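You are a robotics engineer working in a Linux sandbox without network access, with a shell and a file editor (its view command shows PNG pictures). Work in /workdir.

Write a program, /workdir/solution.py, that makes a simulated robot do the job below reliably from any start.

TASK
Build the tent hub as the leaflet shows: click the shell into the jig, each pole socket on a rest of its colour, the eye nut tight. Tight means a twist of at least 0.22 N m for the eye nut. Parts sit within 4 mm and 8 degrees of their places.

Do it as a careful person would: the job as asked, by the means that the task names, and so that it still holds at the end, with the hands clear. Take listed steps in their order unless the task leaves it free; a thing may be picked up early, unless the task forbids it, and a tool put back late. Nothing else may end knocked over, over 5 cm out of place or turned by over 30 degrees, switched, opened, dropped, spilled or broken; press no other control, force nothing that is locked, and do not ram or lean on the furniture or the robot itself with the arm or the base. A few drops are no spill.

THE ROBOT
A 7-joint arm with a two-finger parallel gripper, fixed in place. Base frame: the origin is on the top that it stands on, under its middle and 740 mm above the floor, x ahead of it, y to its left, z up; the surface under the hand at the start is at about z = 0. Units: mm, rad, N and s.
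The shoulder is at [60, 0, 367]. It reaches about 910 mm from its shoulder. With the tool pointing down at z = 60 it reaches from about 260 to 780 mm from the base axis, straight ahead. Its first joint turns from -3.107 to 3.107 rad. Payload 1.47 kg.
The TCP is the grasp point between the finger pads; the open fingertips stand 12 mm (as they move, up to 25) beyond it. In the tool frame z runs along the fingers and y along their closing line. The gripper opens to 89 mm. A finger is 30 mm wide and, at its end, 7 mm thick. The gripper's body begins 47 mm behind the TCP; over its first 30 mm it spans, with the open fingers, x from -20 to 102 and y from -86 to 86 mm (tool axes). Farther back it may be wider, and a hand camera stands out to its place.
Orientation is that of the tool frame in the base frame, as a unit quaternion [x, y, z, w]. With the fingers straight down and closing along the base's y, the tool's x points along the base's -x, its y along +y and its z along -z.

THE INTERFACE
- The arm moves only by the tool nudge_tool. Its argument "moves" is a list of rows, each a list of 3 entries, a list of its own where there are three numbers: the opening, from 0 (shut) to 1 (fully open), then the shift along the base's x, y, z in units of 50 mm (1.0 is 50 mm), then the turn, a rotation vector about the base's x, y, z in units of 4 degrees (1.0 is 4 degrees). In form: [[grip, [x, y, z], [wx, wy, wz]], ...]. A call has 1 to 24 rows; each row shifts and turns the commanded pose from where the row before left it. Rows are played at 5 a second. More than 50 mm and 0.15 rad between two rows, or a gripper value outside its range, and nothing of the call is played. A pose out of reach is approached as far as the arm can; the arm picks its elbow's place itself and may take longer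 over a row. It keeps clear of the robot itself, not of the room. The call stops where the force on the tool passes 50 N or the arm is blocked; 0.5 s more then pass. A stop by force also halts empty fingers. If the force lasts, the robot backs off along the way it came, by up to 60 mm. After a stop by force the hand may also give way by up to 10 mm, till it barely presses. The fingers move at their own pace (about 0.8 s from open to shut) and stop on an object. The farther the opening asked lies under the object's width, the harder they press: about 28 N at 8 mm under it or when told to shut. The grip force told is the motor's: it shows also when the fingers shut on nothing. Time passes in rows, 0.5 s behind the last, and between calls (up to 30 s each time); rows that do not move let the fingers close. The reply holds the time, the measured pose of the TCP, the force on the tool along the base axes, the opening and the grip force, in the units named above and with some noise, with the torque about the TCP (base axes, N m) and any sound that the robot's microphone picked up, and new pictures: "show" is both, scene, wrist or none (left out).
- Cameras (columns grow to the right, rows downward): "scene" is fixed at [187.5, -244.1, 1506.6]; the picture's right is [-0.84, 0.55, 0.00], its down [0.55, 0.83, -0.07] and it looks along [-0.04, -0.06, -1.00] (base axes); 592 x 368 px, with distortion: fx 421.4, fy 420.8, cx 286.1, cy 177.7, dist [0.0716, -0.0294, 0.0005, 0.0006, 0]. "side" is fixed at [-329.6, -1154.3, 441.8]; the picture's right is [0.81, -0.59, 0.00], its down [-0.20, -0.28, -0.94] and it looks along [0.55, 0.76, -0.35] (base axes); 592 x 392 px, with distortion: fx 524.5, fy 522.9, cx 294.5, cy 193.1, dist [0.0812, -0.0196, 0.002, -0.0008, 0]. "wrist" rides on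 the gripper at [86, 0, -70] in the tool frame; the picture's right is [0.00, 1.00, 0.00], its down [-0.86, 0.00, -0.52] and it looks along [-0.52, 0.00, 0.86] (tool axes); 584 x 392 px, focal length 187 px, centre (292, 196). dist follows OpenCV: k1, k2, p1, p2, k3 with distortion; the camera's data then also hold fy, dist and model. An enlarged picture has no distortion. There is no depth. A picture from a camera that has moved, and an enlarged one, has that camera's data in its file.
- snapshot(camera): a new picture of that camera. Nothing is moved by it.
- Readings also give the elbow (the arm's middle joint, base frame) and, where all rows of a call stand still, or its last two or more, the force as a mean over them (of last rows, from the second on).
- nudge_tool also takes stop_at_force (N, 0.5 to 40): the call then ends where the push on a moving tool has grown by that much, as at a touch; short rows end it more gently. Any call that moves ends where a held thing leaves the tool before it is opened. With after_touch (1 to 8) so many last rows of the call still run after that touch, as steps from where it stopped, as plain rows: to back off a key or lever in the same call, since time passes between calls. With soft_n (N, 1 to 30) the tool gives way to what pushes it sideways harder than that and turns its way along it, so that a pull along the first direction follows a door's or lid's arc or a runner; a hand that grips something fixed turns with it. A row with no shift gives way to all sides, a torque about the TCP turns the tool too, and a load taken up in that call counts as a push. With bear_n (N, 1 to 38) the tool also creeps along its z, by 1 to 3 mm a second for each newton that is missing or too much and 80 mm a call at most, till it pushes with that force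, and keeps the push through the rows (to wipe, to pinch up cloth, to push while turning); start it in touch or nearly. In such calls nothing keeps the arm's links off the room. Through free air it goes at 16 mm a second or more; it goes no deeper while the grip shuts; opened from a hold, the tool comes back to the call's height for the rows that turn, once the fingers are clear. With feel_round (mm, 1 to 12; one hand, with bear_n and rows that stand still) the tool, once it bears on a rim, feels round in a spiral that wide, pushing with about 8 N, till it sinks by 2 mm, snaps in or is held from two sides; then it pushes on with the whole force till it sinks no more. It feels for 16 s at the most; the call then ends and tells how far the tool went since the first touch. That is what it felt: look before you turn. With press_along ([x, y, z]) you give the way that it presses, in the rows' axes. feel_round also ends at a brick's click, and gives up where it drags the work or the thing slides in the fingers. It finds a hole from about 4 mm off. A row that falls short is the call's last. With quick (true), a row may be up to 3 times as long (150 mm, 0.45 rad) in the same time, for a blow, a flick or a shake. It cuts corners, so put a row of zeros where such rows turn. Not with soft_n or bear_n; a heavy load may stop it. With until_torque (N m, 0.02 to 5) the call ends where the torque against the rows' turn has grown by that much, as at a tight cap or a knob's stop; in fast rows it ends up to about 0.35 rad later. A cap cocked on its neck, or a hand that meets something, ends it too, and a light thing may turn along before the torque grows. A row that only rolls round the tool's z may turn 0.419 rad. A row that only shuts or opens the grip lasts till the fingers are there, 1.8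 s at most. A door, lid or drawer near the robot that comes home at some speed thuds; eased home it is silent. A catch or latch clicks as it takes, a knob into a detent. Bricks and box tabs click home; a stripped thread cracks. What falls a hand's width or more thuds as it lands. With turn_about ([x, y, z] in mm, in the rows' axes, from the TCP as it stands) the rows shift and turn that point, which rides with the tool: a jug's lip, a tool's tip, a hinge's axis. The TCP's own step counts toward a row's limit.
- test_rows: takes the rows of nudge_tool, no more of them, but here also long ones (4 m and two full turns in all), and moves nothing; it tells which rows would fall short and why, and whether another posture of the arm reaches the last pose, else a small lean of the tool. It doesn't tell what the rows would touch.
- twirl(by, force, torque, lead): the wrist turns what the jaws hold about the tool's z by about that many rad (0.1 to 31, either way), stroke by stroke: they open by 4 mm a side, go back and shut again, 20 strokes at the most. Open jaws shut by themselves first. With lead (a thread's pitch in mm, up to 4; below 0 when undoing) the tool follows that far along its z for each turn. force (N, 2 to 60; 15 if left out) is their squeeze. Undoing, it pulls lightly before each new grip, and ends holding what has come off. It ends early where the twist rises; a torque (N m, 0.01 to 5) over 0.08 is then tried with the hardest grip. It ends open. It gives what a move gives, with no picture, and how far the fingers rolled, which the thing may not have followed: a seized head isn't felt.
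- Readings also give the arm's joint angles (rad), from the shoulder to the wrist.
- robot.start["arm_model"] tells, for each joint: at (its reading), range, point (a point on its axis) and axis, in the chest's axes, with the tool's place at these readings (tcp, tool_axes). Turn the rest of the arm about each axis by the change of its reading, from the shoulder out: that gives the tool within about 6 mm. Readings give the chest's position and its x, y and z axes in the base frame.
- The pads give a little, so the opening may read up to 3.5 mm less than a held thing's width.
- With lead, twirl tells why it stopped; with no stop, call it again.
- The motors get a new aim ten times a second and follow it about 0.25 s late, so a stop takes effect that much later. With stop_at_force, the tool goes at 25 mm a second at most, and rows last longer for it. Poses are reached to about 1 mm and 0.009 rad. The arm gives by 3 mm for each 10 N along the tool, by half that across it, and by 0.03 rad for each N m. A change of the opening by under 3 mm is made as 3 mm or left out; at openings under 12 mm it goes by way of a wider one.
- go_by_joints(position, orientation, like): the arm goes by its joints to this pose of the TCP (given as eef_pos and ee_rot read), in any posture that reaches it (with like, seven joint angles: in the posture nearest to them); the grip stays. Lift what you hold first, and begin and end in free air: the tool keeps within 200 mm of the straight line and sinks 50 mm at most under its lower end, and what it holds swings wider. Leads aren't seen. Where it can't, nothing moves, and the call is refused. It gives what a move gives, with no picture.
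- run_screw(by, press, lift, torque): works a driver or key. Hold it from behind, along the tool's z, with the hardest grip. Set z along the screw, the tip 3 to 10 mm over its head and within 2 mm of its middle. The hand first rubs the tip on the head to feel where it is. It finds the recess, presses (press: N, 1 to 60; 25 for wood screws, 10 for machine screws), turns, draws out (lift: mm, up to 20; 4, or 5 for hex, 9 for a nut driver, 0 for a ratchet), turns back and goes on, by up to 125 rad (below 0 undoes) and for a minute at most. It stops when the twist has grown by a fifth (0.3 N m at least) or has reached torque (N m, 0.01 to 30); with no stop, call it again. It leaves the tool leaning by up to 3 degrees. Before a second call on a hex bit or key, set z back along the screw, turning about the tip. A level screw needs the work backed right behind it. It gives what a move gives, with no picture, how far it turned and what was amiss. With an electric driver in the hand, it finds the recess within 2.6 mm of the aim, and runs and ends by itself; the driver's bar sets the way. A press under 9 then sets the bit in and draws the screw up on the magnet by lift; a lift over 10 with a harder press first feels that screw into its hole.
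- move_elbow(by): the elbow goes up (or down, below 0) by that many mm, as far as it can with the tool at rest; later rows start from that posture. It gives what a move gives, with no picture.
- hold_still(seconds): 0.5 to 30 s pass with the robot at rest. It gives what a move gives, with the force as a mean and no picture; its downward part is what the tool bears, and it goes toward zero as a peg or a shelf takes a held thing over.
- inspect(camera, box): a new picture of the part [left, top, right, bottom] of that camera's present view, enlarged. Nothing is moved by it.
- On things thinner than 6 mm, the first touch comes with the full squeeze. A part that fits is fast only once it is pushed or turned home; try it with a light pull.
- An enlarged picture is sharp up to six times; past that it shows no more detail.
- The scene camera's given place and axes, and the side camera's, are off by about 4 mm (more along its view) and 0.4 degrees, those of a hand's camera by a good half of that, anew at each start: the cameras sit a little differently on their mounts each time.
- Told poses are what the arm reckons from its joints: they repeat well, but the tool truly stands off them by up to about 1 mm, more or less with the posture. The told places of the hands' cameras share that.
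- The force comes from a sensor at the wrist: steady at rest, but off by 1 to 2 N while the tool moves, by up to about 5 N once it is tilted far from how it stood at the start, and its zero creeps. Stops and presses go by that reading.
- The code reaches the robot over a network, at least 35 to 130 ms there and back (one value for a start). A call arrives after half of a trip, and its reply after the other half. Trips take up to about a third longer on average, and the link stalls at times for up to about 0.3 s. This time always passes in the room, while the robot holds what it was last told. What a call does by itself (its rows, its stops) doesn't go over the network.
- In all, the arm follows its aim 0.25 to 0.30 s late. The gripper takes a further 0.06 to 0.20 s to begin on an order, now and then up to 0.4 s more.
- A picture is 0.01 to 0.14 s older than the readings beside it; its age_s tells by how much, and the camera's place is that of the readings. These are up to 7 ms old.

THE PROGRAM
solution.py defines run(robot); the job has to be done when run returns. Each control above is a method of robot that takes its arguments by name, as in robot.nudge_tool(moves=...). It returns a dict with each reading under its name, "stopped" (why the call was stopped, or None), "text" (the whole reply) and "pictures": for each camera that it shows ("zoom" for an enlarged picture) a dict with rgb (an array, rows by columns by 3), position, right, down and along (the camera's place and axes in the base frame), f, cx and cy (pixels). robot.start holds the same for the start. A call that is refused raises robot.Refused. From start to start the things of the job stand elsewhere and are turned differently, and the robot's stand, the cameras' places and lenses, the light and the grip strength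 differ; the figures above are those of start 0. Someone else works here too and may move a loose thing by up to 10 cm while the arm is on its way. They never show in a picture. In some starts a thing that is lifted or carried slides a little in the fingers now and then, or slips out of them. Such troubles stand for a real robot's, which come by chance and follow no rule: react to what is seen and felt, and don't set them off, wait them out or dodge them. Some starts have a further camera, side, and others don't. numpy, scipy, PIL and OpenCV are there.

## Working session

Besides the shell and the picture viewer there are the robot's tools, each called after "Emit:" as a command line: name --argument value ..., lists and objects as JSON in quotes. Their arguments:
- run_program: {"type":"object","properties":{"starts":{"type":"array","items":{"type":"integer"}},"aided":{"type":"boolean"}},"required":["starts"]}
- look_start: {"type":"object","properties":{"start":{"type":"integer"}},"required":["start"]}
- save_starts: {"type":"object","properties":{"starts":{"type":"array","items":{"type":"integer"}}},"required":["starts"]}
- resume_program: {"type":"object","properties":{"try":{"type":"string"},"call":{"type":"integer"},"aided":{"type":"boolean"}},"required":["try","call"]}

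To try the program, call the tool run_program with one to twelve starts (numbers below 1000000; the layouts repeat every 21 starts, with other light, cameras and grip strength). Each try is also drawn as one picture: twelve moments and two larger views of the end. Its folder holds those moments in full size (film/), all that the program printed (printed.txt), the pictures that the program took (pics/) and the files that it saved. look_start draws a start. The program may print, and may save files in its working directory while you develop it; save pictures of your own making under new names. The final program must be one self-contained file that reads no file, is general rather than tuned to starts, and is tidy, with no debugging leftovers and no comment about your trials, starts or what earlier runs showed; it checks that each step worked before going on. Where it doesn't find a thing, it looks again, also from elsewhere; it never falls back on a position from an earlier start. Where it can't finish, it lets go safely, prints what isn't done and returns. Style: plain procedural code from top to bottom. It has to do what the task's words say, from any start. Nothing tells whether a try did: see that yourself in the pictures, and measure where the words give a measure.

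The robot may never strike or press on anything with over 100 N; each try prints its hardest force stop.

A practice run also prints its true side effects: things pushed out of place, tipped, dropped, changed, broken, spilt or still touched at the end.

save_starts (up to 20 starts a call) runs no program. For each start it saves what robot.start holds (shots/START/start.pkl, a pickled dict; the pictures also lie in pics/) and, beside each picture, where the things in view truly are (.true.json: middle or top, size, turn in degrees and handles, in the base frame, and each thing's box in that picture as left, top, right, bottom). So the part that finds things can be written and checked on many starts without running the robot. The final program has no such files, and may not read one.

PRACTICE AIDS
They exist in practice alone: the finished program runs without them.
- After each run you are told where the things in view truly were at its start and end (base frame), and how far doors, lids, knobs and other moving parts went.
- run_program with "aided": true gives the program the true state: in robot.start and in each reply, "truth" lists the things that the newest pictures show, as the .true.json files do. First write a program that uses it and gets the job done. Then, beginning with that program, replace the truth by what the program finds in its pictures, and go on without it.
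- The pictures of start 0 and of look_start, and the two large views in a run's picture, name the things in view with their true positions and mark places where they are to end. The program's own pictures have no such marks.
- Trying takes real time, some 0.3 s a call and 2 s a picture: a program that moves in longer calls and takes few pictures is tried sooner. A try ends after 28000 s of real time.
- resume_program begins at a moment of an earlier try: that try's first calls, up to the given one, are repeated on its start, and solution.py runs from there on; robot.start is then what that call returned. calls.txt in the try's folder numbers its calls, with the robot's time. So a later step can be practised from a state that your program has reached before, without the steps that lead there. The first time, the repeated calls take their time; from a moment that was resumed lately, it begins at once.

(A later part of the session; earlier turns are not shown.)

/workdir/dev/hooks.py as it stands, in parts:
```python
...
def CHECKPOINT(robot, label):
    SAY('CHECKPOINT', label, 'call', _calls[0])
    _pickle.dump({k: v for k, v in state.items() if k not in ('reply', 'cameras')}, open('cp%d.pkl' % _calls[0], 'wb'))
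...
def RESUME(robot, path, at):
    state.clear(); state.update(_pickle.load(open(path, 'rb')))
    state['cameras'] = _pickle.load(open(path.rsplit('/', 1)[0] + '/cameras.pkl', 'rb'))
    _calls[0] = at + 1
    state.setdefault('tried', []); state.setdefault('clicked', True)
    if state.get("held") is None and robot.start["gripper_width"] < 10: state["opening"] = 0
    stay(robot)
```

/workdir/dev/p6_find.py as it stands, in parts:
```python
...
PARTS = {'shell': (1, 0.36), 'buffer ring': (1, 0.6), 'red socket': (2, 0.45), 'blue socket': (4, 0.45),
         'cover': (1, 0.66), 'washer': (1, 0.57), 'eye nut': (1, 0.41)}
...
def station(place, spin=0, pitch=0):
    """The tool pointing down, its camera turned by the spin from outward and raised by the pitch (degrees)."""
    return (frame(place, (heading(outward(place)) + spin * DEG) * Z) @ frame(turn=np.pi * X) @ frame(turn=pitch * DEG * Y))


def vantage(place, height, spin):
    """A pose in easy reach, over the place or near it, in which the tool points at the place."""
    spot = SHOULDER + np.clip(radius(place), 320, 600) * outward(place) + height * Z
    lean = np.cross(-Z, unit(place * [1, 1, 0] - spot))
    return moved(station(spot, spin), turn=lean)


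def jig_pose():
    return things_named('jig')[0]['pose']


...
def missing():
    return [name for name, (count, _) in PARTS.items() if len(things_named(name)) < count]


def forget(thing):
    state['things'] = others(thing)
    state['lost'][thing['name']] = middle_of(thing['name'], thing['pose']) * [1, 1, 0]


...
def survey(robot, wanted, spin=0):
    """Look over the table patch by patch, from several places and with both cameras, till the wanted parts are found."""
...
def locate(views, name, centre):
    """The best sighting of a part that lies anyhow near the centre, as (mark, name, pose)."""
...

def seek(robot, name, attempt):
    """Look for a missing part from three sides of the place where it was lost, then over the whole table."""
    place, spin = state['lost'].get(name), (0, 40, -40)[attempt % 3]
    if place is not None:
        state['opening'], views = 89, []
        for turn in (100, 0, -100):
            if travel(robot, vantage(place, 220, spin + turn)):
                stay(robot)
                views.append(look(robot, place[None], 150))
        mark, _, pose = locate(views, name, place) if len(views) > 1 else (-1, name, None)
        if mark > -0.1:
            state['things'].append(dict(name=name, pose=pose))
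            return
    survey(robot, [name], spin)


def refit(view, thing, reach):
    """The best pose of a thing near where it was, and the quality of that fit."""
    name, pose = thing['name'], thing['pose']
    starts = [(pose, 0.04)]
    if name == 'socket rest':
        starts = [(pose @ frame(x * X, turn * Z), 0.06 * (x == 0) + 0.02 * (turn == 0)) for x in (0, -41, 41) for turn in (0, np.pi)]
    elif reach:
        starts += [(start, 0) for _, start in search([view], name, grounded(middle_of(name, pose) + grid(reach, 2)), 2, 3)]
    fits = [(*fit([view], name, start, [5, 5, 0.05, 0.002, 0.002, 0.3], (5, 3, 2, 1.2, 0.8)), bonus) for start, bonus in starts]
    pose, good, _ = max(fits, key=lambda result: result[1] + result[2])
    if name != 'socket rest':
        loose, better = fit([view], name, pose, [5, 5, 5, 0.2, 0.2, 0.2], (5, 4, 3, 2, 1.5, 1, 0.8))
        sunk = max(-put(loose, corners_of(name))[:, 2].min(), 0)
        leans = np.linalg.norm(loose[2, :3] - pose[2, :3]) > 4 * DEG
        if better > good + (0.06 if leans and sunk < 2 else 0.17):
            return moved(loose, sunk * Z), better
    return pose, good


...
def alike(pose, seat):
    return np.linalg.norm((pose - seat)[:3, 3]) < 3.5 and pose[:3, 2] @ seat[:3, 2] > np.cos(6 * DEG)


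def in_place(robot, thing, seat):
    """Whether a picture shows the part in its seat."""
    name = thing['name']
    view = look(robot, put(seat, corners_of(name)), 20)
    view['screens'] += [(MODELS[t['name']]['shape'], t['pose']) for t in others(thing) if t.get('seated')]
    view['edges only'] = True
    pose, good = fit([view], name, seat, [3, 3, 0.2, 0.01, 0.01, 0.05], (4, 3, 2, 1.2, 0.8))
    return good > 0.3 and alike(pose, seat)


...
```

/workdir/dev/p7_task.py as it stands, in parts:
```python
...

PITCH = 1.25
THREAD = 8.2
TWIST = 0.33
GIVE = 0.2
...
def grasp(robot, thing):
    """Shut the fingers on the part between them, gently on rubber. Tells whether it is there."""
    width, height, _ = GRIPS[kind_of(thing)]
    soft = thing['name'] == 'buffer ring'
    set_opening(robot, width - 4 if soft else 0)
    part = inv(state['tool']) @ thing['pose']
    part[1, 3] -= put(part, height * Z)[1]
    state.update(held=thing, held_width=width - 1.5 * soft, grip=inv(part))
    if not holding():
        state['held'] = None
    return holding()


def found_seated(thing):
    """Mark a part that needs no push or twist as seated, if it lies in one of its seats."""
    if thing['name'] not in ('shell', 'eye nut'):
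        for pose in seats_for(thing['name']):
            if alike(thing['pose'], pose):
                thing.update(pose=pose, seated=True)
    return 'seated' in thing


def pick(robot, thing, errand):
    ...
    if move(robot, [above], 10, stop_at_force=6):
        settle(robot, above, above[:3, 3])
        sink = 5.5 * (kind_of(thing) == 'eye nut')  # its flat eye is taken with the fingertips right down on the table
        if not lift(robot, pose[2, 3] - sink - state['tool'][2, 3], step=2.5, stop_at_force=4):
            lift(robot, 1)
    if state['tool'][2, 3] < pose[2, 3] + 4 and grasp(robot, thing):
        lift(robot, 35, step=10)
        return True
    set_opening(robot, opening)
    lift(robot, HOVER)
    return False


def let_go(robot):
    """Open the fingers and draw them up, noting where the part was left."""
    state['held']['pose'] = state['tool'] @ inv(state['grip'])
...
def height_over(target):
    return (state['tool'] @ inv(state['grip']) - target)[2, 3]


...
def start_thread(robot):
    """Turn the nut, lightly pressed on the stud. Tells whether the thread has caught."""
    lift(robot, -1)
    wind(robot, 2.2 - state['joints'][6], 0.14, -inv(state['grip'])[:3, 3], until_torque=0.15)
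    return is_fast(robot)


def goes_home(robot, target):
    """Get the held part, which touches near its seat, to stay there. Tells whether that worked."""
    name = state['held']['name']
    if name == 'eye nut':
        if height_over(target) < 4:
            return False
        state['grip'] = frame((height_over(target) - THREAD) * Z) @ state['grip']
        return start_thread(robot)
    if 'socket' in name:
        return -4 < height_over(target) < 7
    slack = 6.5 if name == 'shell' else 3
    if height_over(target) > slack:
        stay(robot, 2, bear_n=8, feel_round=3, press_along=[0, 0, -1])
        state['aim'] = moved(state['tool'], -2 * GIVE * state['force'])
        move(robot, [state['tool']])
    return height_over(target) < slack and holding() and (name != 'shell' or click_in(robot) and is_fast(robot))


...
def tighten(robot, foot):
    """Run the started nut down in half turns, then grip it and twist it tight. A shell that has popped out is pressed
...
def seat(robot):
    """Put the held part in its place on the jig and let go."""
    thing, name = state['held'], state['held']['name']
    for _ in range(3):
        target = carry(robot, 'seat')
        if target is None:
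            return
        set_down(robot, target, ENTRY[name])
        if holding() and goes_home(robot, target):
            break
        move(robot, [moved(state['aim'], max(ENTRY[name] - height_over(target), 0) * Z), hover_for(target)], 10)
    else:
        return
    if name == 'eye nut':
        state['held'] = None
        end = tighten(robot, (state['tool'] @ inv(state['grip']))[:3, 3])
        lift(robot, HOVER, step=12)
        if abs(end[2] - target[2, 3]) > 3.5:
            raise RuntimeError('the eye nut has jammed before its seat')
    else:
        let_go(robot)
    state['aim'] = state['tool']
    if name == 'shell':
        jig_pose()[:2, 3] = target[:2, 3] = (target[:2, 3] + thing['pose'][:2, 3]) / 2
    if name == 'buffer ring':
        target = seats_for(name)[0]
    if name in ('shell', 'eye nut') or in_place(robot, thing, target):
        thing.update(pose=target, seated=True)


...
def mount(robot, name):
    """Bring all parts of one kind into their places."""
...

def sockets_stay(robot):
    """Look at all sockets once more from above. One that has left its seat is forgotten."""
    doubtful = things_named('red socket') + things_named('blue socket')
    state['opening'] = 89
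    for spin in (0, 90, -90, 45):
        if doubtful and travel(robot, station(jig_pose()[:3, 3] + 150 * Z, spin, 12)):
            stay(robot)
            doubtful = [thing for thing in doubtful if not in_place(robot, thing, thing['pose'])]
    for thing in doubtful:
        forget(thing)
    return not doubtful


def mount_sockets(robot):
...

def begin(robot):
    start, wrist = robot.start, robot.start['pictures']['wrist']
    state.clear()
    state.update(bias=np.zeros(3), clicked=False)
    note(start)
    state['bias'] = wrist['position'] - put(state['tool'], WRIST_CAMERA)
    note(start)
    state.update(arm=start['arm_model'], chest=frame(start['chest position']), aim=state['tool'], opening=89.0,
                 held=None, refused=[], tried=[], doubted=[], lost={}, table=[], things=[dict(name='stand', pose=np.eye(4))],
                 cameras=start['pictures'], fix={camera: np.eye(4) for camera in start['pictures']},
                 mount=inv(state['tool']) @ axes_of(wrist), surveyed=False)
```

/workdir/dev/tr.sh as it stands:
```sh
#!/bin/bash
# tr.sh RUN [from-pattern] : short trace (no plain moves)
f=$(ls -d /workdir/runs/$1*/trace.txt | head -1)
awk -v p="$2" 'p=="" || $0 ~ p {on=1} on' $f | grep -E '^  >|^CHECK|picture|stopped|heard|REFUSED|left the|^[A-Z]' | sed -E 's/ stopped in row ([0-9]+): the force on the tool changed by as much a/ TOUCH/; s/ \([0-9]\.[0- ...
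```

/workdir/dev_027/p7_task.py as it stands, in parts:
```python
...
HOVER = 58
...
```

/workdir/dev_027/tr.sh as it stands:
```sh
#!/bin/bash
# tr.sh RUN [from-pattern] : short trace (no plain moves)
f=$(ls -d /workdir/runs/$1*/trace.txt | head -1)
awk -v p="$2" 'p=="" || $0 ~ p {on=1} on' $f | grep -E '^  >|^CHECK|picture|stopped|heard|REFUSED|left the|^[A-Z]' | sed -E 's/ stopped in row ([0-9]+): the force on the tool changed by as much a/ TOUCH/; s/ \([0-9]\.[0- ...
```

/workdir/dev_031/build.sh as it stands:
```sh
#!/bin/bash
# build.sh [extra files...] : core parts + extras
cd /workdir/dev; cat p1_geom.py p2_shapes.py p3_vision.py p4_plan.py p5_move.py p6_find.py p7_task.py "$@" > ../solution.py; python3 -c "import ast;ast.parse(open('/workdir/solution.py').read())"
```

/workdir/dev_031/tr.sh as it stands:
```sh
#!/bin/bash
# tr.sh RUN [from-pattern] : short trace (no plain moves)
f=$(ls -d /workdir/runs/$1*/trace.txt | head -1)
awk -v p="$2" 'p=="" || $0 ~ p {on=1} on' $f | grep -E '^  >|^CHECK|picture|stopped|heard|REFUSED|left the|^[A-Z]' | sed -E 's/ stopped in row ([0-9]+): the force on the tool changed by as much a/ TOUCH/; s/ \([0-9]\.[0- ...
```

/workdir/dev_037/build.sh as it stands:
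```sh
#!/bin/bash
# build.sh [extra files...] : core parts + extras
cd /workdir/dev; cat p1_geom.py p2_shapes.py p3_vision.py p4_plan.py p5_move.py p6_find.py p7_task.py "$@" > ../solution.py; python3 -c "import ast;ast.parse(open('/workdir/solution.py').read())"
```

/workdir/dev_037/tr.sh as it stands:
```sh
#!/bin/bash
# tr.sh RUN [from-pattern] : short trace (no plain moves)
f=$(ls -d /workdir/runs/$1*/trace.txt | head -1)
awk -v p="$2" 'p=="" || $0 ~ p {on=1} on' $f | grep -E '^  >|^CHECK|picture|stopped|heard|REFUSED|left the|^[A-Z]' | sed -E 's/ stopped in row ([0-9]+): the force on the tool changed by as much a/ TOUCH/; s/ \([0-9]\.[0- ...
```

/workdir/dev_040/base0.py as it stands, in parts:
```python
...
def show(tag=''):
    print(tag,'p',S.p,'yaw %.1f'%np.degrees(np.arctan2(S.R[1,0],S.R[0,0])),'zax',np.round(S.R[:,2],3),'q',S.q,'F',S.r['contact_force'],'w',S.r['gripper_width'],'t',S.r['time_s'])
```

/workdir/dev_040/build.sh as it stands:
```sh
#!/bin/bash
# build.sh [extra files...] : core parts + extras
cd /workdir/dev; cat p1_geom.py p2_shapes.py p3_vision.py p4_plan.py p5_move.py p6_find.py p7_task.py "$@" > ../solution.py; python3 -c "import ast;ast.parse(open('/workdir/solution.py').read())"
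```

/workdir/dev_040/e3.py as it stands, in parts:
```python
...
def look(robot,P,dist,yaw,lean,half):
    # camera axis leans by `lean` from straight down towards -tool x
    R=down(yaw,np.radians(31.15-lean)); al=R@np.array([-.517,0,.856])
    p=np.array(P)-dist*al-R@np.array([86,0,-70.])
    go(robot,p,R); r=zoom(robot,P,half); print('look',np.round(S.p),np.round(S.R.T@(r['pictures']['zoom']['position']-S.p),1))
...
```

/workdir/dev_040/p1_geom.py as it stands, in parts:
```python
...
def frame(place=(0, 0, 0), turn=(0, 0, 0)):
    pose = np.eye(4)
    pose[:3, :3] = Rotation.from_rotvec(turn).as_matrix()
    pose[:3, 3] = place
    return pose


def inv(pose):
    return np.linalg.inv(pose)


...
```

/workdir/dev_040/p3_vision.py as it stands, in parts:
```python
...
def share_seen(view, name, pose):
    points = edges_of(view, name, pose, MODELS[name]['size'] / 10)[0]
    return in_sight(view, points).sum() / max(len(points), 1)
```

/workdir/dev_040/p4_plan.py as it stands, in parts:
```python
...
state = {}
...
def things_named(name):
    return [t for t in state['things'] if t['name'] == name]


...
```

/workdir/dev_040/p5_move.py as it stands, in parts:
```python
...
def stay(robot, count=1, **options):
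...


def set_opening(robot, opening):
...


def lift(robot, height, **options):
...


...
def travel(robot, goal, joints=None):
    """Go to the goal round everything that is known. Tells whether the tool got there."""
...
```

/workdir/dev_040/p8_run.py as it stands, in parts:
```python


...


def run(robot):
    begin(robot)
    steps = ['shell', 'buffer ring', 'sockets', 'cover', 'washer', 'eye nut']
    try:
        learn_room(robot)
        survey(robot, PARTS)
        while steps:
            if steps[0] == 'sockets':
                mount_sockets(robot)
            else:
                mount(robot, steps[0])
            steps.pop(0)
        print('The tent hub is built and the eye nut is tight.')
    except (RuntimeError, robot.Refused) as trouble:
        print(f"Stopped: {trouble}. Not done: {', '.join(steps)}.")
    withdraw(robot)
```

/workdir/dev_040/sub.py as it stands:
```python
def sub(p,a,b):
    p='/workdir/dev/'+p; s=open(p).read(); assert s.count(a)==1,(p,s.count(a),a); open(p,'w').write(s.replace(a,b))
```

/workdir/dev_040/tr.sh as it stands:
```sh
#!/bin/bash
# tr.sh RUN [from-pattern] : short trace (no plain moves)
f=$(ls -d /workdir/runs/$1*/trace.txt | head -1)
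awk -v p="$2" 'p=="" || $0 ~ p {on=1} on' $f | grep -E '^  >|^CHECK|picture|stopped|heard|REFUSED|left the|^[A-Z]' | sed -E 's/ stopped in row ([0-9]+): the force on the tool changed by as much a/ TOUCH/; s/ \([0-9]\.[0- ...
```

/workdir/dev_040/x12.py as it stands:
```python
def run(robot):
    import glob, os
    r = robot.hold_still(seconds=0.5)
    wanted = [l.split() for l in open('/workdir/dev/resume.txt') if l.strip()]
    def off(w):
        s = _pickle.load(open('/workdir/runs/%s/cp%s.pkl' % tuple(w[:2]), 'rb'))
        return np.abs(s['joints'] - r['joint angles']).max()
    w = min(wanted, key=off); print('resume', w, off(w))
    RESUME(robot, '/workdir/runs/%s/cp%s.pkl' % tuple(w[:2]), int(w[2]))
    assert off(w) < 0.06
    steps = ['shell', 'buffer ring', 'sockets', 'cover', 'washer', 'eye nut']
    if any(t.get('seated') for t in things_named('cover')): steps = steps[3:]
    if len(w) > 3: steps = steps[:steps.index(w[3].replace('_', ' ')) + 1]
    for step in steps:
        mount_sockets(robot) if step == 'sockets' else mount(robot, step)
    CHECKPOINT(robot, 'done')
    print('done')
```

```bash
cd /workdir/dev; python3 - <<'E'
from sub import sub
sub('p7_task.py','''        if height_over(target) < 4:
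            return False
        state['grip'] = frame((height_over(target) - THREAD) * Z) @ state['grip']
        return start_thread(robot)
''','''        return height_over(target) > 4 and start_thread(robot)
''')
sub('p7_task.py','''        state['held'] = None
        end = tighten(robot, (state['tool'] @ inv(state['grip']))[:3, 3])
''','''        state['held'] = None
        end = tighten(robot, target[:3, 3] + THREAD * Z)
''') if False else None
sub('p7_task.py','''        end = tighten(robot, (state['tool'] @ inv(state['grip']))[:3, 3])
''','''        end = tighten(robot, np.append((state['tool'] @ inv(state['grip']))[:2, 3], target[2, 3] + THREAD))
''')
sub('p7_task.py','THREAD = 8.2\n','THREAD = 7.2\n')
sub('p7_task.py','''    set_opening(robot, opening)
    lift(robot, HOVER)
    return False
''','''    set_opening(robot, opening)
    lift(robot, HOVER)
    thing['misses'] = thing.get('misses', 0) + 1
    if thing['misses'] == 3:
        forget(thing)
    return False
''')
s=open('p7_task.py').read()
a=s.index('def sockets_stay'); b=s.index('def begin')
s=s[:a]+'''def stay_seated(robot, names):
    """Look at the parts of these kinds once more, from above. One that is not in its seat is forgotten."""
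    doubtful = [thing for name in names for thing in things_named(name) if name not in FASTENED]
    state['opening'] = 89
    for spin in (0, 90, -90, 45):
        if doubtful and travel(robot, station(jig_pose()[:3, 3] + 150 * Z, spin, 12)):
            stay(robot)
            doubtful = [thing for thing in doubtful if not in_place(robot, thing, thing['pose'])]
    for thing in doubtful:
        forget(thing)
    return not doubtful


def do_step(robot, names):
    """Do one step of the leaflet, and again if its parts do not stay in their seats."""
    for _ in range(3):
        for name in names:
            mount(robot, name)
        if stay_seated(robot, names):
            return
    raise RuntimeError('a part does not stay in its seat')


'''+s[b:]
s=s.replace("if thing['name'] not in ('shell', 'eye nut'):","if thing['name'] not in FASTENED:").replace("if name in ('shell', 'eye nut') or in_place","if name in FASTENED or in_place")
s=s.replace("PITCH = 1.25\n","STEPS = (['shell'], ['buffer ring'], ['red socket', 'blue socket'], ['cover'], ['washer'], ['eye nut'])\nFASTENED = ('shell', 'eye nut')\nPITCH = 1.25\n")
open('p7_task.py','w').write(s)
sub('p8_run.py','''    steps = ['shell', 'buffer ring', 'sockets', 'cover', 'washer', 'eye nut']
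''','''    steps = list(STEPS)
''')
sub('p8_run.py','''            if steps[0] == 'sockets':
                mount_sockets(robot)
            else:
                mount(robot, steps[0])
''','''            do_step(robot, steps[0])
''')
sub('p8_run.py',"{', '.join(steps)}","{', '.join(sum(steps, []))}")
sub('p6_find.py',"    return good > 0.3 and alike(pose, seat)","    return good > (0.3 if 'socket' in name else 0.47) and alike(pose, seat)")
s=open('p6_find.py').read()
a=s.index('def seek'); b=s.index('def refit')
s=s[:a]+'''def knocked_away(views):
    """Update the loose parts that the views show. Those that have left their places are forgotten; gives their names."""
    names = []
    for thing in [t for t in state['things'] if t['name'] in PARTS and 'seated' not in t]:
        fits = [refit(view, thing, 0) for view in views if share_seen(view, thing['name'], thing['pose']) > 0.8]
        thing['pose'], good = max(fits, key=lambda result: result[1], default=(thing['pose'], 1))
        if good < 0.28:
            forget(thing)
            names.append(thing['name'])
    return names


def seek(robot, name, attempt):
    """Look for a missing part, and for any that it has knocked away, from three sides of the place where it was lost;
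    then over the whole table."""
    place, spin, wanted, views = state['lost'].get(name), (0, 40, -40)[attempt % 3], [name], []
    state['opening'] = 89
    for turn in (100, 0, -100):
        if place is not None and travel(robot, vantage(place, 220, spin + turn)):
            stay(robot)
            views.append(look(robot, place[None], 150))
    if len(views) > 1:
        wanted += knocked_away(views)
        for other in wanted:
            mark, _, pose = locate(views, other, place)
            if mark > -0.1:
                state['things'].append(dict(name=other, pose=pose))
    if set(wanted) & set(missing()):
        survey(robot, wanted, spin)


'''+s[b:]
open('p6_find.py','w').write(s)
E
sed -i 's/^    steps = \[.shell.*/    steps = list(STEPS)/; s/    if len(w) > 3: steps = .*/    if len(w) > 3: steps = steps[:int(w[3])]/; s/        mount_sockets(robot) if .*/        do_step(robot, step)/' x12.py
python3 - <<'E'
s=open('/workdir/dev/x12.py').read()
s=s.replace("    if any(t.get('seated') for t in things_named('cover')): steps = steps[3:]\n    if len(w) > 3: steps = steps[:int(w[3])]\n","    if len(w) > 3: steps = steps[:int(w[3])]\n    while all(sum(bool(t.get('seated')) for t in things_named(n)) == PARTS[n][0] for n in steps[0]): steps.pop(0)\n")
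open('/workdir/dev/x12.py','w').write(s)
E
cat x12.py; grep -n CHECKPOINT ../runs/040_start68/trace.txt | tail -5; sed -n '/CHECKPOINT handle washer/,/CHECKPOINT handle eye/p' ../runs/040_start68/trace.txt | cut -c1-180; sed -n '228,256p' ../runs/040_start68/calls.txt | cut -c1-120; sed -n '76,84p' ../runs/040_start72/calls.txt | cut -c1-120
```

```text
def run(robot):
    import glob, os
    r = robot.hold_still(seconds=0.5)
    wanted = [l.split() for l in open('/workdir/dev/resume.txt') if l.strip()]
    def off(w):
        s = _pickle.load(open('/workdir/runs/%s/cp%s.pkl' % tuple(w[:2]), 'rb'))
        return np.abs(s['joints'] - r['joint angles']).max()
    w = min(wanted, key=off); print('resume', w, off(w))
    RESUME(robot, '/workdir/runs/%s/cp%s.pkl' % tuple(w[:2]), int(w[2]))
    assert off(w) < 0.06
    steps = list(STEPS)
    if len(w) > 3: steps = steps[:int(w[3])]
    while all(sum(bool(t.get('seated')) for t in things_named(n)) == PARTS[n][0] for n in steps[0]): steps.pop(0)
    for step in steps:
        do_step(robot, step)
    CHECKPOINT(robot, 'done')
    print('done')
322:CHECKPOINT handle cover call 212
351:CHECKPOINT handle washer call 232
379:CHECKPOINT handle eye nut call 251
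404:CHECKPOINT handle eye nut call 268
488:CHECKPOINT handle eye nut call 337
CHECKPOINT handle washer call 232
  > plan_pick washer seat cost 4.3 [ 291.3 -329.5   26.4] tilt 0.0 yaw 20.0 op 41.8 (0.8s)
233 go_by   t456 [ 292.5 -330.5   84.8] F [0.5, -0.6, 0.4] T 0.01 w 45.6 0.1 [-0.99  0.32  0.03  2.48 -0.03  0.34 -1.28]  
234 nudge 1  t457 [ 292.  -331.    84.7] F [0.0, -0.4, 0.1] T 0.02 w 41.7 0.0   mean force: [0.05, -0.47, 0.25]
235 picture 55 wrist zoom 3.4
  > refit washer q 0.59 [ 290.7 -329.1   -0.1] tilt 0.4 yaw 0.1 moved [-0.6  0.3 -0. ] (0.1s)
  > plan_pick washer seat cost 2.8 [ 290.7 -329.2   26.4] tilt 0.0 yaw 20.1 op 41.8 (0.7s)
236 nudge 1  t459 [ 291.2 -330.5   84.7] F [0.2, -0.6, 0.3] T 0.01 w 41.7 0.1   
237 nudge 4 {'stop_at_force': 6} t461 [ 291.8 -330.5   46.5] F [-0.1, -0.4, 0.5] T 0.01 w 41.7 0.0   
238 nudge 8 {'stop_at_force': 4} t463 [ 291.3 -330.1   27.6] F [0.0, -0.8, 0.3] T 0.01 w 41.7 0.2   
239 nudge 1  t464 [ 291.4 -330.2   27.7] F [0.2, -1.0, 0.8] T 0.01 w 30.0 28.1   mean force: [0.1, -0.9, 0.66]
240 nudge 4  t466 [ 291.8 -330.    62.3] F [-0.1, -0.4, -0.5] T 0.0 w 30.0 27.6   
  > pick washer seat True (1.9s)
241 go_by   t468 [ 241.3 -169.4  139.7] F [0.1, -0.2, -0.3] T 0.02 w 30.0 28.6 [-0.77 -0.33  0.03  3.02 -0.    0.46 -1.35]  
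242 picture 56 wrist zoom 5.6
  > examine_held washer True [-7.6 -0.  33. ] change [-7.9 -0.   5.7] turn [ 0.  -5.8  0. ] q [0.26 0.38 0.39 0.6 ] (0.2s)
243 nudge 1  t469 [ 244.6 -166.4  146. ] F [0.1, -0.5, -0.3] T 0.02 w 30.0 27.7   
244 nudge 4 {'stop_at_force': 8} t471 [ 245.2 -167.3  111.6] F [0.4, -0.7, 0.0] T 0.02 w 30.0 28.0   
245 nudge 1  t471 [ 244.9 -167.1  111.6] F [0.2, -0.5, 0.2] T 0.01 w 30.0 27.8   
246 nudge 13 {'stop_at_force': 4} t474 [ 244.5 -167.7   98.9] F [0.2, -0.7, -0.5] T 0.01 w 30.0 27.5  stopped in row 8: the force on the tool changed by as much a 
  > set_down left 11.1 part [ 240.  -169.2   64.8] tilt 0.3 yaw 15.1 target [ 240.1 -168.8   53.7] tilt 0.0 yaw 15.1 (0.0s)
247 nudge 2 {'bear_n': 8, 'feel_round': 3, 'press_along': array([ 0,  0, -1])} t494 [ 242.8 -168.4   88.5] F [0.4, -1.2, 1.3] T 0.01 w 29.7 28.3  stopped in row 2: it sank and bear
248 nudge 1  t495 [ 242.9 -168.5   88.4] F [0.1, -1.0, 0.3] T 0.01 w 29.7 27.7   
249 nudge 1  t496 [ 243.8 -169.1   88.5] F [-0.2, -0.8, 0.0] T 0.01 w 38.4 0.1   mean force: [-0.09, -0.91, 0.07]
250 nudge 5  t498 [ 242.8 -168.9  146.6] F [0.5, -0.6, 0.3] T 0.03 w 38.4 0.0   
251 picture 57 wrist zoom 5.6
  > in_place washer True q 0.36 off [ 0.5 -1.7  0. ] turn [ 0.   0.1 -0. ] (0.0s)
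  > plan_pick eye nut stand cost 7.5 [ 165.5 -443.8   27.1] tilt 60.0 yaw 17.8 op 50.8 (2.2s)
CHECKPOINT handle eye nut call 251
228 446.9 s nudge_tool
229 447.7 s nudge_tool
230 449.1 s nudge_tool
231 450.7 s nudge_tool
232 450.7 s inspect
233 455.8 s go_by_joints
234 457.1 s nudge_tool
235 457.1 s inspect
236 458.8 s nudge_tool
237 460.9 s nudge_tool
238 463.0 s nudge_tool
239 464.2 s nudge_tool
240 465.6 s nudge_tool
241 467.6 s go_by_joints
242 467.7 s inspect
243 468.6 s nudge_tool
244 470.6 s nudge_tool
245 471.4 s nudge_tool
246 473.5 s nudge_tool
247 494.1 s nudge_tool
248 494.9 s nudge_tool
249 495.9 s nudge_tool
250 497.5 s nudge_tool
251 497.5 s inspect
252 504.7 s go_by_joints
253 505.9 s nudge_tool
254 506.0 s inspect
255 508.8 s nudge_tool
256 510.9 s nudge_tool
76 193.7 s nudge_tool
77 194.8 s nudge_tool
78 196.4 s nudge_tool
79 196.6 s inspect
80 202.3 s go_by_joints
81 203.6 s nudge_tool
82 203.7 s inspect
83 206.1 s nudge_tool
84 208.3 s nudge_tool
```

```bash
cd /workdir/dev; sed -n '/CHECKPOINT handle red socket call 79/,/call 99/p' ../runs/040_start72/trace.txt | cut -c1-150; sed -n '85,93p' ../runs/040_start72/calls.txt
cat > x24.py <<'E'
def run(robot):
    r = robot.hold_still(seconds=0.5)
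    if r['eef_pos'][1] < 0:
        RESUME(robot, '/workdir/runs/040_start68/cp251.pkl', 251)
        steps = STEPS[4:]
    else:
        RESUME(robot, '/workdir/runs/040_start72/cp79.pkl', 90)
        state['opening'] = 0; state['aim'] = state['tool']
        t = min(things_named('red socket'), key=lambda t: abs(t['pose'][1, 3] - 271))
        t['pose'] = frame(state['tool'][:3, 3]); forget(t)
        steps = STEPS[2:3]
    for step in steps:
        do_step(robot, step)
    CHECKPOINT(robot, 'done')
    print('done')
E
./build.sh x24.py hooks.py
```

```text
CHECKPOINT handle red socket call 79
  > plan_pick red socket seat cost 2.5 [399.5 266.9  27.2] tilt 0.0 yaw 45.2 op 29.8 (1.1s)
80 go_by   t202 [398.6 268.5  85.3] F [0.3, 0.0, -0.2] T 0.0 w 43.5 0.0 [ 0.67  0.37  0.    2.38 -0.01  0.39 -0.11]  
81 nudge 1  t204 [398.9 268.3  85.3] F [0.4, 0.0, -0.2] T 0.0 w 29.4 0.1   mean force: [0.35, 0.03, -0.17]
82 picture 22 wrist zoom 2.0
  > refit red socket q 0.57 [402.9 271.3   8.9] tilt 90.0 yaw -134.5 moved [-0.2  0.9 -0. ] (0.4s)
  > refit red socket q 0.62 [400.9 139.5   8.9] tilt 89.8 yaw -14.7 moved [-0.6  0.1  0. ] (0.0s)
  > plan_pick red socket seat cost 1.0 [399.3 267.7  27.2] tilt 0.0 yaw 45.5 op 29.8 (1.2s)
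83 nudge 1  t206 [398.9 268.3  85.3] F [0.4, 0.0, -0.2] T 0.0 w 29.4 0.0   
84 nudge 4 {'stop_at_force': 6} t208 [399.2 268.7  47.2] F [0.2, 0.1, -0.1] T 0.0 w 29.4 0.0   
85 nudge 9 {'stop_at_force': 4} t211 [399.  268.5  27. ] F [0.2, -0.1, -0.2] T 0.01 w 29.4 0.1   
86 nudge 1  t212 [399.  268.7  27.6] F [0.5, -0.2, 0.3] T 0.0 w 17.9 27.7   mean force: [0.29, -0.12, 0.08]
87 nudge 4  t214 [398.5 268.   62.1] F [0.3, 0.0, -0.6] T 0.0 w 17.9 28.1   
  > pick red socket seat True (3.0s)
88 nudge 2  t215 [398.1 267.5 106.7] F [0.3, -0.2, -0.5] T 0.0 w 17.9 28.3   
89 go_by   t217 [467.4 117.1 107.1] F [1.1, -2.2, -0.4] T 0.01 w 0.0 22.3 [ 0.28  0.29 -0.    2.43  0.    0.42 -0.31] the held thing left the tool; th
90 nudge 1  t218 [465.1 127.2 107.3] F [0.2, -0.1, -0.3] T 0.01 w 0.0 23.1   mean force: [0.2, -0.24, -0.14]
91 go_by   t220 [471.8 119.8 220. ] F [0.1, -0.1, -0.2] T 0.0 w 0.0 22.7 [ 0.2   0.02  0.09  2.35  0.    0.77 -1.74]  
92 nudge 1  t222 [471.8 119.7 219.7] F [0.2, 0.0, -0.1] T 0.0 w 89.0 0.0   mean force: [0.16, 0.03, -0.13]
93 picture 23 wrist zoom 2.0
94 go_by   t225 [472.  119.3 220.3] F [0.2, 0.2, -0.1] T 0.0 w 89.0 0.0 [ 0.21  0.02  0.07  2.35 -0.    0.77  0.01]  
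95 nudge 1  t226 [471.6 119.3 220.2] F [0.3, 0.0, -0.2] T 0.01 w 89.0 0.0   mean force: [0.3, 0.05, -0.24]
96 picture 24 wrist zoom 2.0
97 go_by   t229 [471.4 119.6 219.8] F [0.1, -0.1, -0.1] T 0.0 w 89.0 0.0 [ 0.23  0.02  0.05  2.35 -0.    0.77  1.75]  
98 nudge 1  t230 [471.5 119.6 219.8] F [0.2, 0.1, -0.1] T 0.0 w 89.0 0.0   mean force: [0.12, -0.01, -0.11]
99 picture 25 wrist zoom 2.0
  > locate red socket mark 0.11 [396.3 123.8   8.8] tilt 89.9 yaw -17.4 (6.8s)
  > plan_pick red socket seat cost inf False op None (0.5s)
  > plan_pick red socket seat cost inf False op None (0.5s)
  > plan_pick red socket shift cost inf False op None (0.6s)
  > plan_pick red socket shift cost inf False op None (0.6s)
CHECKPOINT handle red socket call 99
85 210.7 s nudge_tool
86 212.0 s nudge_tool
87 213.6 s nudge_tool
88 215.2 s nudge_tool
89 216.7 s go_by_joints
90 217.6 s nudge_tool
91 220.2 s go_by_joints
92 221.9 s nudge_tool
93 222.0 s inspect
```

Emit:
resume_program --try "040_start72" --call 90

```text
start 72: the program ran to its end; ended at 462 s after 146 calls; force stops 0; side effects: none; picture: runs/045_start72/film.png
truly, at the start (base frame, mm): buffer ring middle [804.0, -174.0, 9.0], turned 3.0 degrees; blue pole socket middle [314.0, -102.0, 9.0], turned 178.0 degrees; blue pole socket middle [423.0, -23.0, 9.0], turned -123.0 degrees; blue pole socket middle [301.0, 96.0, 17.0], turned 45.0 degrees; blue pole socket middle [502.0, 105.0, 9.0], turned 38.0 degrees; red pole socket middle [403.0, 272.0, 9.0], turned -134.0 degrees; red pole socket middle [402.0, 140.0, 9.0], turned -15.0 degrees; hub cover middle [724.0, -312.0, 9.0], turned 144.0 degrees; thick washer middle [456.0, -280.0, 4.0], turned 48.0 degrees; hub shell middle [559.0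, -441.0, 33.0], turned 85.0 degrees; eye nut middle [726.0, -86.0, 9.0], turned 26.0 degrees; socket rest middle [318.0, 85.0, 9.0], turned -45.0 degrees
truly, at the end (base frame, mm): buffer ring middle [523.0, -113.0, 26.0], turned -14.0 degrees; blue pole socket middle [474.0, -64.0, 26.0], turned 135.0 degrees; blue pole socket middle [542.0, -47.0, 26.0], turned 75.0 degrees; blue pole socket middle [572.0, -163.0, 26.0], turned -45.0 degrees; blue pole socket middle [590.0, -96.0, 26.0], turned 15.0 degrees; red pole socket middle [457.0, -132.0, 26.0], turned -165.0 degrees; red pole socket middle [505.0, -180.0, 26.0], turned -105.0 degrees; hub cover middle [724.0, -312.0, 9.0], turned 144.0 degrees; thick washer middle [456.0, -280.0, 4.0], turned 48.0 degrees; hub shell middle [523.0, -113.0, 38.0], turned 135.0 degrees; eye nut middle [726.0, -86.0, 9.0], turned 26.0 degrees; leaflet middle [762.0, 101.0, 133.0], turned -44.0 degrees; socket rest middle [318.0, 85.0, 9.0], turned -45.0 degrees
done
```

Emit:
resume_program --try "040_start68" --call 251

```text
start 68: the program ran to its end; ended at 998 s after 256 calls; force stops 0; side effects: none; picture: runs/046_start68/film.png
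truly, at the start (base frame, mm): buffer ring middle [11.0, -530.0, 9.0], turned -178.0 degrees; blue pole socket middle [395.0, 121.0, 17.0], turned -128.0 degrees; blue pole socket middle [644.0, 53.0, 9.0], turned -23.0 degrees; blue pole socket middle [417.0, -162.0, 9.0], turned 81.0 degrees; blue pole socket middle [532.0, 73.0, 9.0], turned -126.0 degrees; red pole socket middle [173.0, -4.0, 9.0], turned 21.0 degrees; red pole socket middle [338.0, 71.0, 17.0], turned -34.0 degrees; hub cover middle [-142.0, -423.0, 9.0], turned -13.0 degrees; thick washer middle [290.0, -330.0, 4.0], turned 69.0 degrees; hub shell middle [10.0, -252.0, 33.0], turned -83.0 degrees; eye nut middle [180.0, -438.0, 9.0], turned -74.0 degrees; leaflet middle [490.0, -354.0, 133.0], turned -131.0 degrees
truly, at the end (base frame, mm): buffer ring middle [241.0, -170.0, 26.0], turned -149.0 degrees; blue pole socket middle [289.0, -121.0, 26.0], turned 45.0 degrees; blue pole socket middle [259.0, -237.0, 26.0], turned -75.0 degrees; blue pole socket middle [307.0, -187.0, 26.0], turned -15.0 degrees; blue pole socket middle [192.0, -218.0, 26.0], turned -135.0 degrees; red pole socket middle [224.0, -104.0, 26.0], turned 105.0 degrees; red pole socket middle [176.0, -152.0, 26.0], turned 165.0 degrees; hub cover middle [241.0, -170.0, 45.0], turned 66.0 degrees; thick washer middle [240.0, -170.0, 58.0], turned 97.0 degrees; hub shell middle [240.0, -170.0, 38.0], turned -15.0 degrees; eye nut middle [240.0, -170.0, 88.0], turned 87.0 degrees; leaflet middle [490.0, -354.0, 133.0], turned -131.0 degrees; socket rest middle [375.0, 119.0, 9.0], turned -124.0 degrees
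done
```

```bash
cd /workdir; W=150 dev/tr.sh 045 | grep -vE 'plan_pick|set_down|examine_held|TOUCH' | head -60; echo; W=170 dev/tr.sh 046 | grep -vE 'plan_pick|TOUCH' | head -70
```

```text
[p0] [p1] [p2]   > refit blue socket q 0.47 [300.2  96.4  17. ] tilt 89.9 yaw 44.6 moved [-0.6  0.9 -0. ]
  > refit blue socket q 0.60 [299.6  96.1  17. ] tilt 89.9 yaw 45.0 moved [-1.2  0.6 -0. ]
  > refit red socket q 0.13 [400.  140.7   8.9] tilt 89.8 yaw -16.9 moved [-1.5  1.3 -0. ]
  > refit red socket q 0.14 [401.6 139.8   8.9] tilt 89.8 yaw -17.5 moved [ 0.1  0.4 -0. ]
  > refit red socket q 0.14 [402.2 140.1   8.9] tilt 89.8 yaw -17.2 moved [0.6 0.7 0. ]
  > refit blue socket q 0.46 [422.6 -23.2   9. ] tilt 89.8 yaw -123.4 moved [-0.   0.2  0. ]
  > refit blue socket q 0.52 [422.6 -23.    9. ] tilt 89.7 yaw -123.6 moved [-0.   0.3  0. ]
  > refit blue socket q 0.17 [502.4 100.3   9. ] tilt 89.9 yaw 36.9 moved [-0.3 -2.4  0. ]
  > refit blue socket q 0.14 [499.1 104.5   9. ] tilt 90.0 yaw 33.1 moved [-3.6  1.8  0. ]
  > refit blue socket q 0.09 [500.6 103.    9. ] tilt 89.9 yaw 36.1 moved [-2.1  0.3  0. ]
  > locate red socket mark 0.11 [513.2 113.    9.4] tilt 89.1 yaw -153.2
  > locate red socket mark 0.11 [396.1 123.5   8.9] tilt 89.8 yaw -17.3
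  > locate blue socket mark 0.10 [517.8  82.    9.6] tilt 88.8 yaw 37.2
CHECKPOINT handle red socket call 101
[p3]   > refit red socket q 0.64 [396.7 123.4   8.9] tilt 89.8 yaw -17.4 moved [ 0.6 -0.1  0. ]
  > refit socket rest q 0.39 [316.7  85.1  -0. ] tilt 0.0 yaw -45.0 moved [-1.4  0.7 -0. ]
  > refit blue socket q 0.45 [300.2  96.   17. ] tilt 89.9 yaw 44.8 moved [ 0.6 -0.1 -0. ]
  > pick red socket seat True
116 nudge 13 {'stop_at_force': 4} t273 [ 501.8 -189.2   44.8] F [0.4, -0.2, 0.5] T 0.01 w 17.9 27.6  stopped in row 13: the force on the tool changed 
[p5]   > in_place red socket True q 0.57 off [-0.6  0.2 -0. ] turn [-0.5  0.1  0. ]
CHECKPOINT handle red socket call 119
[p6]   > refit red socket q 0.58 [513.5 113.5   9.4] tilt 89.1 yaw -153.1 moved [ 0.3  0.5 -0. ]
  > refit blue socket q 0.57 [518.   82.5   9.5] tilt 88.8 yaw 37.3 moved [ 0.1  0.5 -0. ]
  > pick red socket seat True
138 nudge 13 {'stop_at_force': 4} t307 [ 437.7 -135.4   53.2] F [-0.1, 0.1, 0.9] T 0.01 w 17.9 27.3  stopped in row 12: the force on the tool changed 
[p8]   > in_place red socket True q 0.49 off [-0.5 -0.4  0. ] turn [-0.   0.2  0. ]
CHECKPOINT handle blue socket call 141
[p9]   > refit blue socket q 0.45 [ 315.  -102.3    9. ] tilt 89.7 yaw 178.1 moved [1.1 0.7 0. ]
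  > pick blue socket seat True
159 nudge 13 {'stop_at_force': 4} t339 [469.9 -59.7  46. ] F [0.1, 0.1, 0.3] T -0.01 w 17.9 27.7  stopped in row 13: the force on the tool changed by 
[p11]   > in_place blue socket True q 0.47 off [-1.  -0.2  0. ] turn [0.1 0.1 0.2]
CHECKPOINT handle blue socket call 162
[p12]   > refit blue socket q 0.53 [518.5  82.7   9.6] tilt 88.9 yaw 37.3 moved [0.5 0.2 0. ]
  > pick blue socket seat True
175 nudge 13 {'stop_at_force': 4} t365 [597.  -93.1  48. ] F [0.4, 0.0, 0.4] T 0.0 w 17.9 28.0  stopped in row 13: the force on the tool changed by as
[p14]   > in_place blue socket True q 0.56 off [-0.8 -0.  -0. ] turn [ 0.1 -0.4 -0.1]
CHECKPOINT handle blue socket call 178
[p15]   > refit blue socket q 0.55 [300.4  95.7  17. ] tilt 90.0 yaw 44.8 moved [ 0.2 -0.3  0. ]
  > refit socket rest q 0.48 [317.5  84.   -0. ] tilt 0.0 yaw -45.1 moved [ 0.8 -1.  -0. ]
  > pick blue socket seat True
196 nudge 13 {'stop_at_force': 4} t400 [ 578.8 -168.9   44.8] F [0.2, 0.1, 0.3] T 0.0 w 17.9 28.0  stopped in row 13: the force on the tool changed by
[p17]   > in_place blue socket True q 0.56 off [-0.3 -0.1 -0. ] turn [-0.4 -0.4 -0.1]
CHECKPOINT handle blue socket call 199
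[p18]   > refit blue socket q 0.54 [422.5 -22.8   9. ] tilt 89.7 yaw -123.5 moved [-0.1  0.2  0. ]
  > plan_push blue socket ('[470.7  31.7  27.7] tilt 0.0 yaw 48.5', array([425., -20.,  28.]))
CHECKPOINT handle blue socket call 208
[p19]   > refit blue socket q 0.65 [387.  -69.9   9. ] tilt 90.0 yaw -116.3 moved [ -3.6 -10.6  -0. ]
  > refit washer q 0.54 [ 455.6 -281.9   -0.1] tilt 0.2 yaw 1.4 moved [ 0.5 -2.  -0. ]
  > pick blue socket seat True
224 nudge 13 {'stop_at_force': 4} t454 [545.3 -39.1  51. ] F [0.0, -0.6, 0.6] T 0.03 w 17.9 28.0  stopped in row 13: the force on the tool changed by 
[p21]   > in_place blue socket True q 0.53 off [-0.3 -1.2  0. ] turn [ 0.4 -0.1 -0.3]
[p22]   > in_place red socket True q 0.43 off [-0.5  0.4  0. ] turn [-0.1  0.2 -0.3]
[p23]   > in_place red socket True q 0.50 off [-1.5  0.2  0. ] turn [-0.3  0.1 -0.4]
[p24]   > in_place blue socket True q 0.52 off [-1.1  0.4  0. ] turn [-0.2 -0.2 -0.2]
[p25]   > in_place blue socket True q 0.55 off [-0.9  0.6  0. ] turn [ 0.4  0.4 -0.1]
[p26]   > in_place blue socket True q 0.51 off [-0.3  0.5  0. ] turn [ 0.3 -0.1  0.2]
[p27]   > in_place blue socket True q 0.52 off [-0.7  0.2  0. ] turn [ 0.  -0.1  0.1]
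CHECKPOINT done call 236

[p0]   > in_place washer False q 0.43 off [-0.2  2.2  0. ] turn [0. 0. 0.]
[p1]   > in_place washer False q 0.46 off [ 0.1 -0.5  0. ] turn [-0.   0.1 -0. ]
[p2]   > in_place washer False q 0.21 off [-0.3  2.1  0. ] turn [0. 0. 0.]
[p3]   > in_place washer False q 0.46 off [-0.6  1.1  0. ] turn [-0.   0.1  0. ]
[p4] [p5] [p6]   > locate washer mark 0.05 [ 240.  -168.9   66.9] tilt 29.2 yaw -0.6
CHECKPOINT handle washer call 278
[p7]   > refit washer q 0.77 [ 238.4 -170.    65.4] tilt 32.8 yaw 0.2 moved [-1.5 -1.1 -1.5]
  > pick washer seat True
[p8]   > examine_held washer True [11.4 -0.1 26.1] change [-1.  -0.1 -1.3] turn [ 0.3  6.5 -0. ] q [0.35 0.68 0.4  0.65]
  > set_down left 15.8 part [ 240.3 -169.8   69.5] tilt 0.3 yaw 15.0 target [ 240.1 -168.8   53.7] tilt 0.0 yaw 15.1
293 nudge 2 {'bear_n': 8, 'feel_round': 3, 'press_along': array([ 0,  0, -1])} t554 [ 232.9 -179.7   78.9] F [-2.0, 1.0, 9.7] T 0.07 w 30.0 27.9  stopped in row 2: it san
[p9]   > in_place washer True q 0.67 off [-0.2 -0.4  0. ] turn [ 0.  -0.2 -0. ]
[p10]   > in_place washer True q 0.67 off [-0.4 -0.   0. ] turn [-0.1 -0.  -0. ]
CHECKPOINT handle eye nut call 302
[p11]   > refit eye nut q 0.55 [ 204.  -431.1   15. ] tilt 76.0 yaw -163.7 moved [-0.2  0.3 -0. ]
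310 nudge 11 {'stop_at_force': 4} t585 [ 165.8 -444.4   24.3] F [0.1, -0.6, 0.9] T 0.17 w 50.7 0.0  stopped in row 11: the force on the tool changed by as much  
  > pick eye nut stand True
[p12]   > examine_held eye nut True [10.6 -0.4 40.5] change [-1.3 -0.5 -0.1] turn [ 0.2  0.  -0.8] q [0.3  0.61 0.62 0.5 ]
319 nudge 17 {'stop_at_force': 4} t602 [-127.8 -440.1   37.7] F [-0.1, -0.1, 0.4] T -0.05 w 38.7 27.8  stopped in row 17: the force on the tool changed by as much  
  > set_down left 0.7 part [-141.7 -423.1    0.7] tilt 0.2 yaw -139.9 target [-141.8 -422.9    0. ] tilt 0.0 yaw -140.0
CHECKPOINT handle eye nut call 321
[p13]   > refit eye nut q 0.53 [-140.1 -423.6   -0. ] tilt 0.0 yaw -141.4 moved [ 1.6 -0.6 -0. ]
  > pick eye nut seat True
332 go_by   t620 [ -53.5 -429.3   97. ] F [1.4, -0.5, -0.2] T 0.01 w 0.0 23.2 [-1.78  0.36 -0.05  2.34  0.06  0.43  0.01] the held thing left the tool; the commanded pose
[p14] [p15] [p16]   > locate eye nut mark 0.08 [ -44.  -438.    15.1] tilt 77.7 yaw 42.8 (13.6s)
CHECKPOINT handle eye nut call 342
[p17]   > refit eye nut q 0.58 [ -43.3 -436.6   15.1] tilt 77.7 yaw 43.1 moved [ 0.7  1.3 -0. ]
  > pick eye nut stand True
[p18]   > examine_held eye nut True [-18.   -4.9  31.5] change [-0.2 -0.  -0.2] turn [ 0.  -0.1 -0. ] q [0.51 0.62 0.65 0.36]
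359 nudge 17 {'stop_at_force': 4} t688 [-160.8 -425.8   33. ] F [0.0, -0.4, 0.5] T 0.09 w 38.1 27.2  stopped in row 15: the force on the tool changed by as much  
  > set_down left 1.5 part [-142.1 -423.3    1.5] tilt 0.2 yaw 99.8 target [-141.8 -422.9    0. ] tilt 0.0 yaw 100.0
CHECKPOINT handle eye nut call 361
[p19]   > refit eye nut q 0.47 [-139.5 -423.5   -0. ] tilt 0.0 yaw 101.1 moved [ 2.7 -0.2 -0. ]
  > pick eye nut seat True
[p20]   > examine_held eye nut True [-0.6 -0.1 45.3] change [-0.  -0.1  0. ] turn [-0.  0. -0.] q [0.43 0.55 0.48 0.55]
378 nudge 24 {'stop_at_force': 4} t717 [ 240.3 -169.4  115.1] F [-0.2, -0.5, -0.1] T 0.0 w 8.1 27.8  stopped in row 13: the force on the tool changed by as much  
  > set_down left 7.9 part [ 239.3 -168.7   69.3] tilt 0.2 yaw -75.2 target [ 240.1 -168.8   61.4] tilt 0.0 yaw -74.9
495 nudge 11 {'until_torque': 0.1} t987 [ 240.5 -170.9  108.8] F [-0.7, -1.7, -0.4] T 0.2 w 11.7 7.7  stopped in row 4: the torque grew by the amount asked; the c 
496 nudge 2  t988 [ 240.6 -170.9  108.6] F [-0.2, -0.2, -0.4] T 0.02 w 12.3 0.1  stopped in row 2: the held thing left the tool; the commande 
  > tighten end [ 239.3 -169.6   62.6]
CHECKPOINT done call 507
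```

```bash
cd /workdir/dev; cat off.py; cat t_w68.py | head -30; grep -H 'in_place \(washer\|cover\|buffer\)' ../runs/*start8/trace.txt ../runs/*start8_*/trace.txt 2>/dev/null | cut -c1-120
```

```text
import sys,time,pickle,json,glob; sys.path.insert(0,'/workdir/dev')
from util import load,loadf,save
from truth import things as true_things, JIG
for f in ('p1_geom','p2_shapes','p3_vision','p4_plan','p5_move','p6_find','tr'): exec(compile(open(f'/workdir/dev/{f}.py').read(),f,'exec'))
np.set_printoptions(precision=2, suppress=True, linewidth=200)
def draw(v,items,gamma=0.8,im=None):
    im=(255*(v['rgb']/255.)**gamma).astype(np.uint8) if im is None else im
    for name,pose in items:
        P,uv,_=edges_of(v,name,pose,2*pixel_size(v,middle_of(name,pose))); uv=uv[in_sight(v,P)].round().astype(int)
        im[uv[:,1],uv[:,0]]=(0,255,0)
    return im
def openrun(run):
    d=sorted(glob.glob(f'/workdir/runs/{run}*'))[0]
    L=pickle.load(open(glob.glob(d+'/**/log.pkl',recursive=True)[0],'rb'))
    L['files']=sorted(glob.glob(d+'/pics/*zoom*.png'))[-len(L['log']):]; L['start']=int(d.split('start')[-1].split('_')[0]); return L
def getview(L,n,final=True):
    e=L['log'][n]; p=loadf(L['files'][n]); fix=L['state']['fix'][e['camera']] if final else e['fix']
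    v=view_of(p,axes_of(p)@fix,[(MODELS[t['name']]['shape'],t['pose']) for t in e['things'] if t['name'] in('stand','leaflet')]+[(hand_shape(e['width'])[1:],e['tool'])])
    v['e']=e; return v
import sys; sys.path.insert(0,'/workdir/dev')
from off import *
L=openrun('040_start68')
v=getview(L,56); e=v['e']
print(e['tool'].round(2), e['width'], v['f'], inv(e['grip']).round(2))
name='washer'; pose=inv(e['grip'])
view=dict(v); view['pose']=L['state']['mount']@e['fix']; view['edges only']=True; view['screens']=[(hand_shape(e['width'])[1:],np.eye(4))]
print((inv(e['tool'])@e['pose']).round(2), view['pose'].round(2))
res=[]
for dx in (-9,-6,-3,0,3):
  for dz in (0,3,6):
    for pitch in (-10,0,10):
      p,q=fit([view],name,moved(pose,[dx,0,dz],pitch*DEG*Y),[3,0.5,3,0.02,0.1,0.05],(2.5,2.5,1.5,1,0.7,0.5,0.5))
      res.append((q,*gap(pose,p)[0],*(gap(pose,p)[1]/DEG),p))
res.sort(key=lambda r:-r[0])
for r in res[:45:3]: print(np.round(r[:7],2))
save([draw(view,[(name,p)]) for p in (pose,res[0][7],inv(e['after']['grip']))],3)
```

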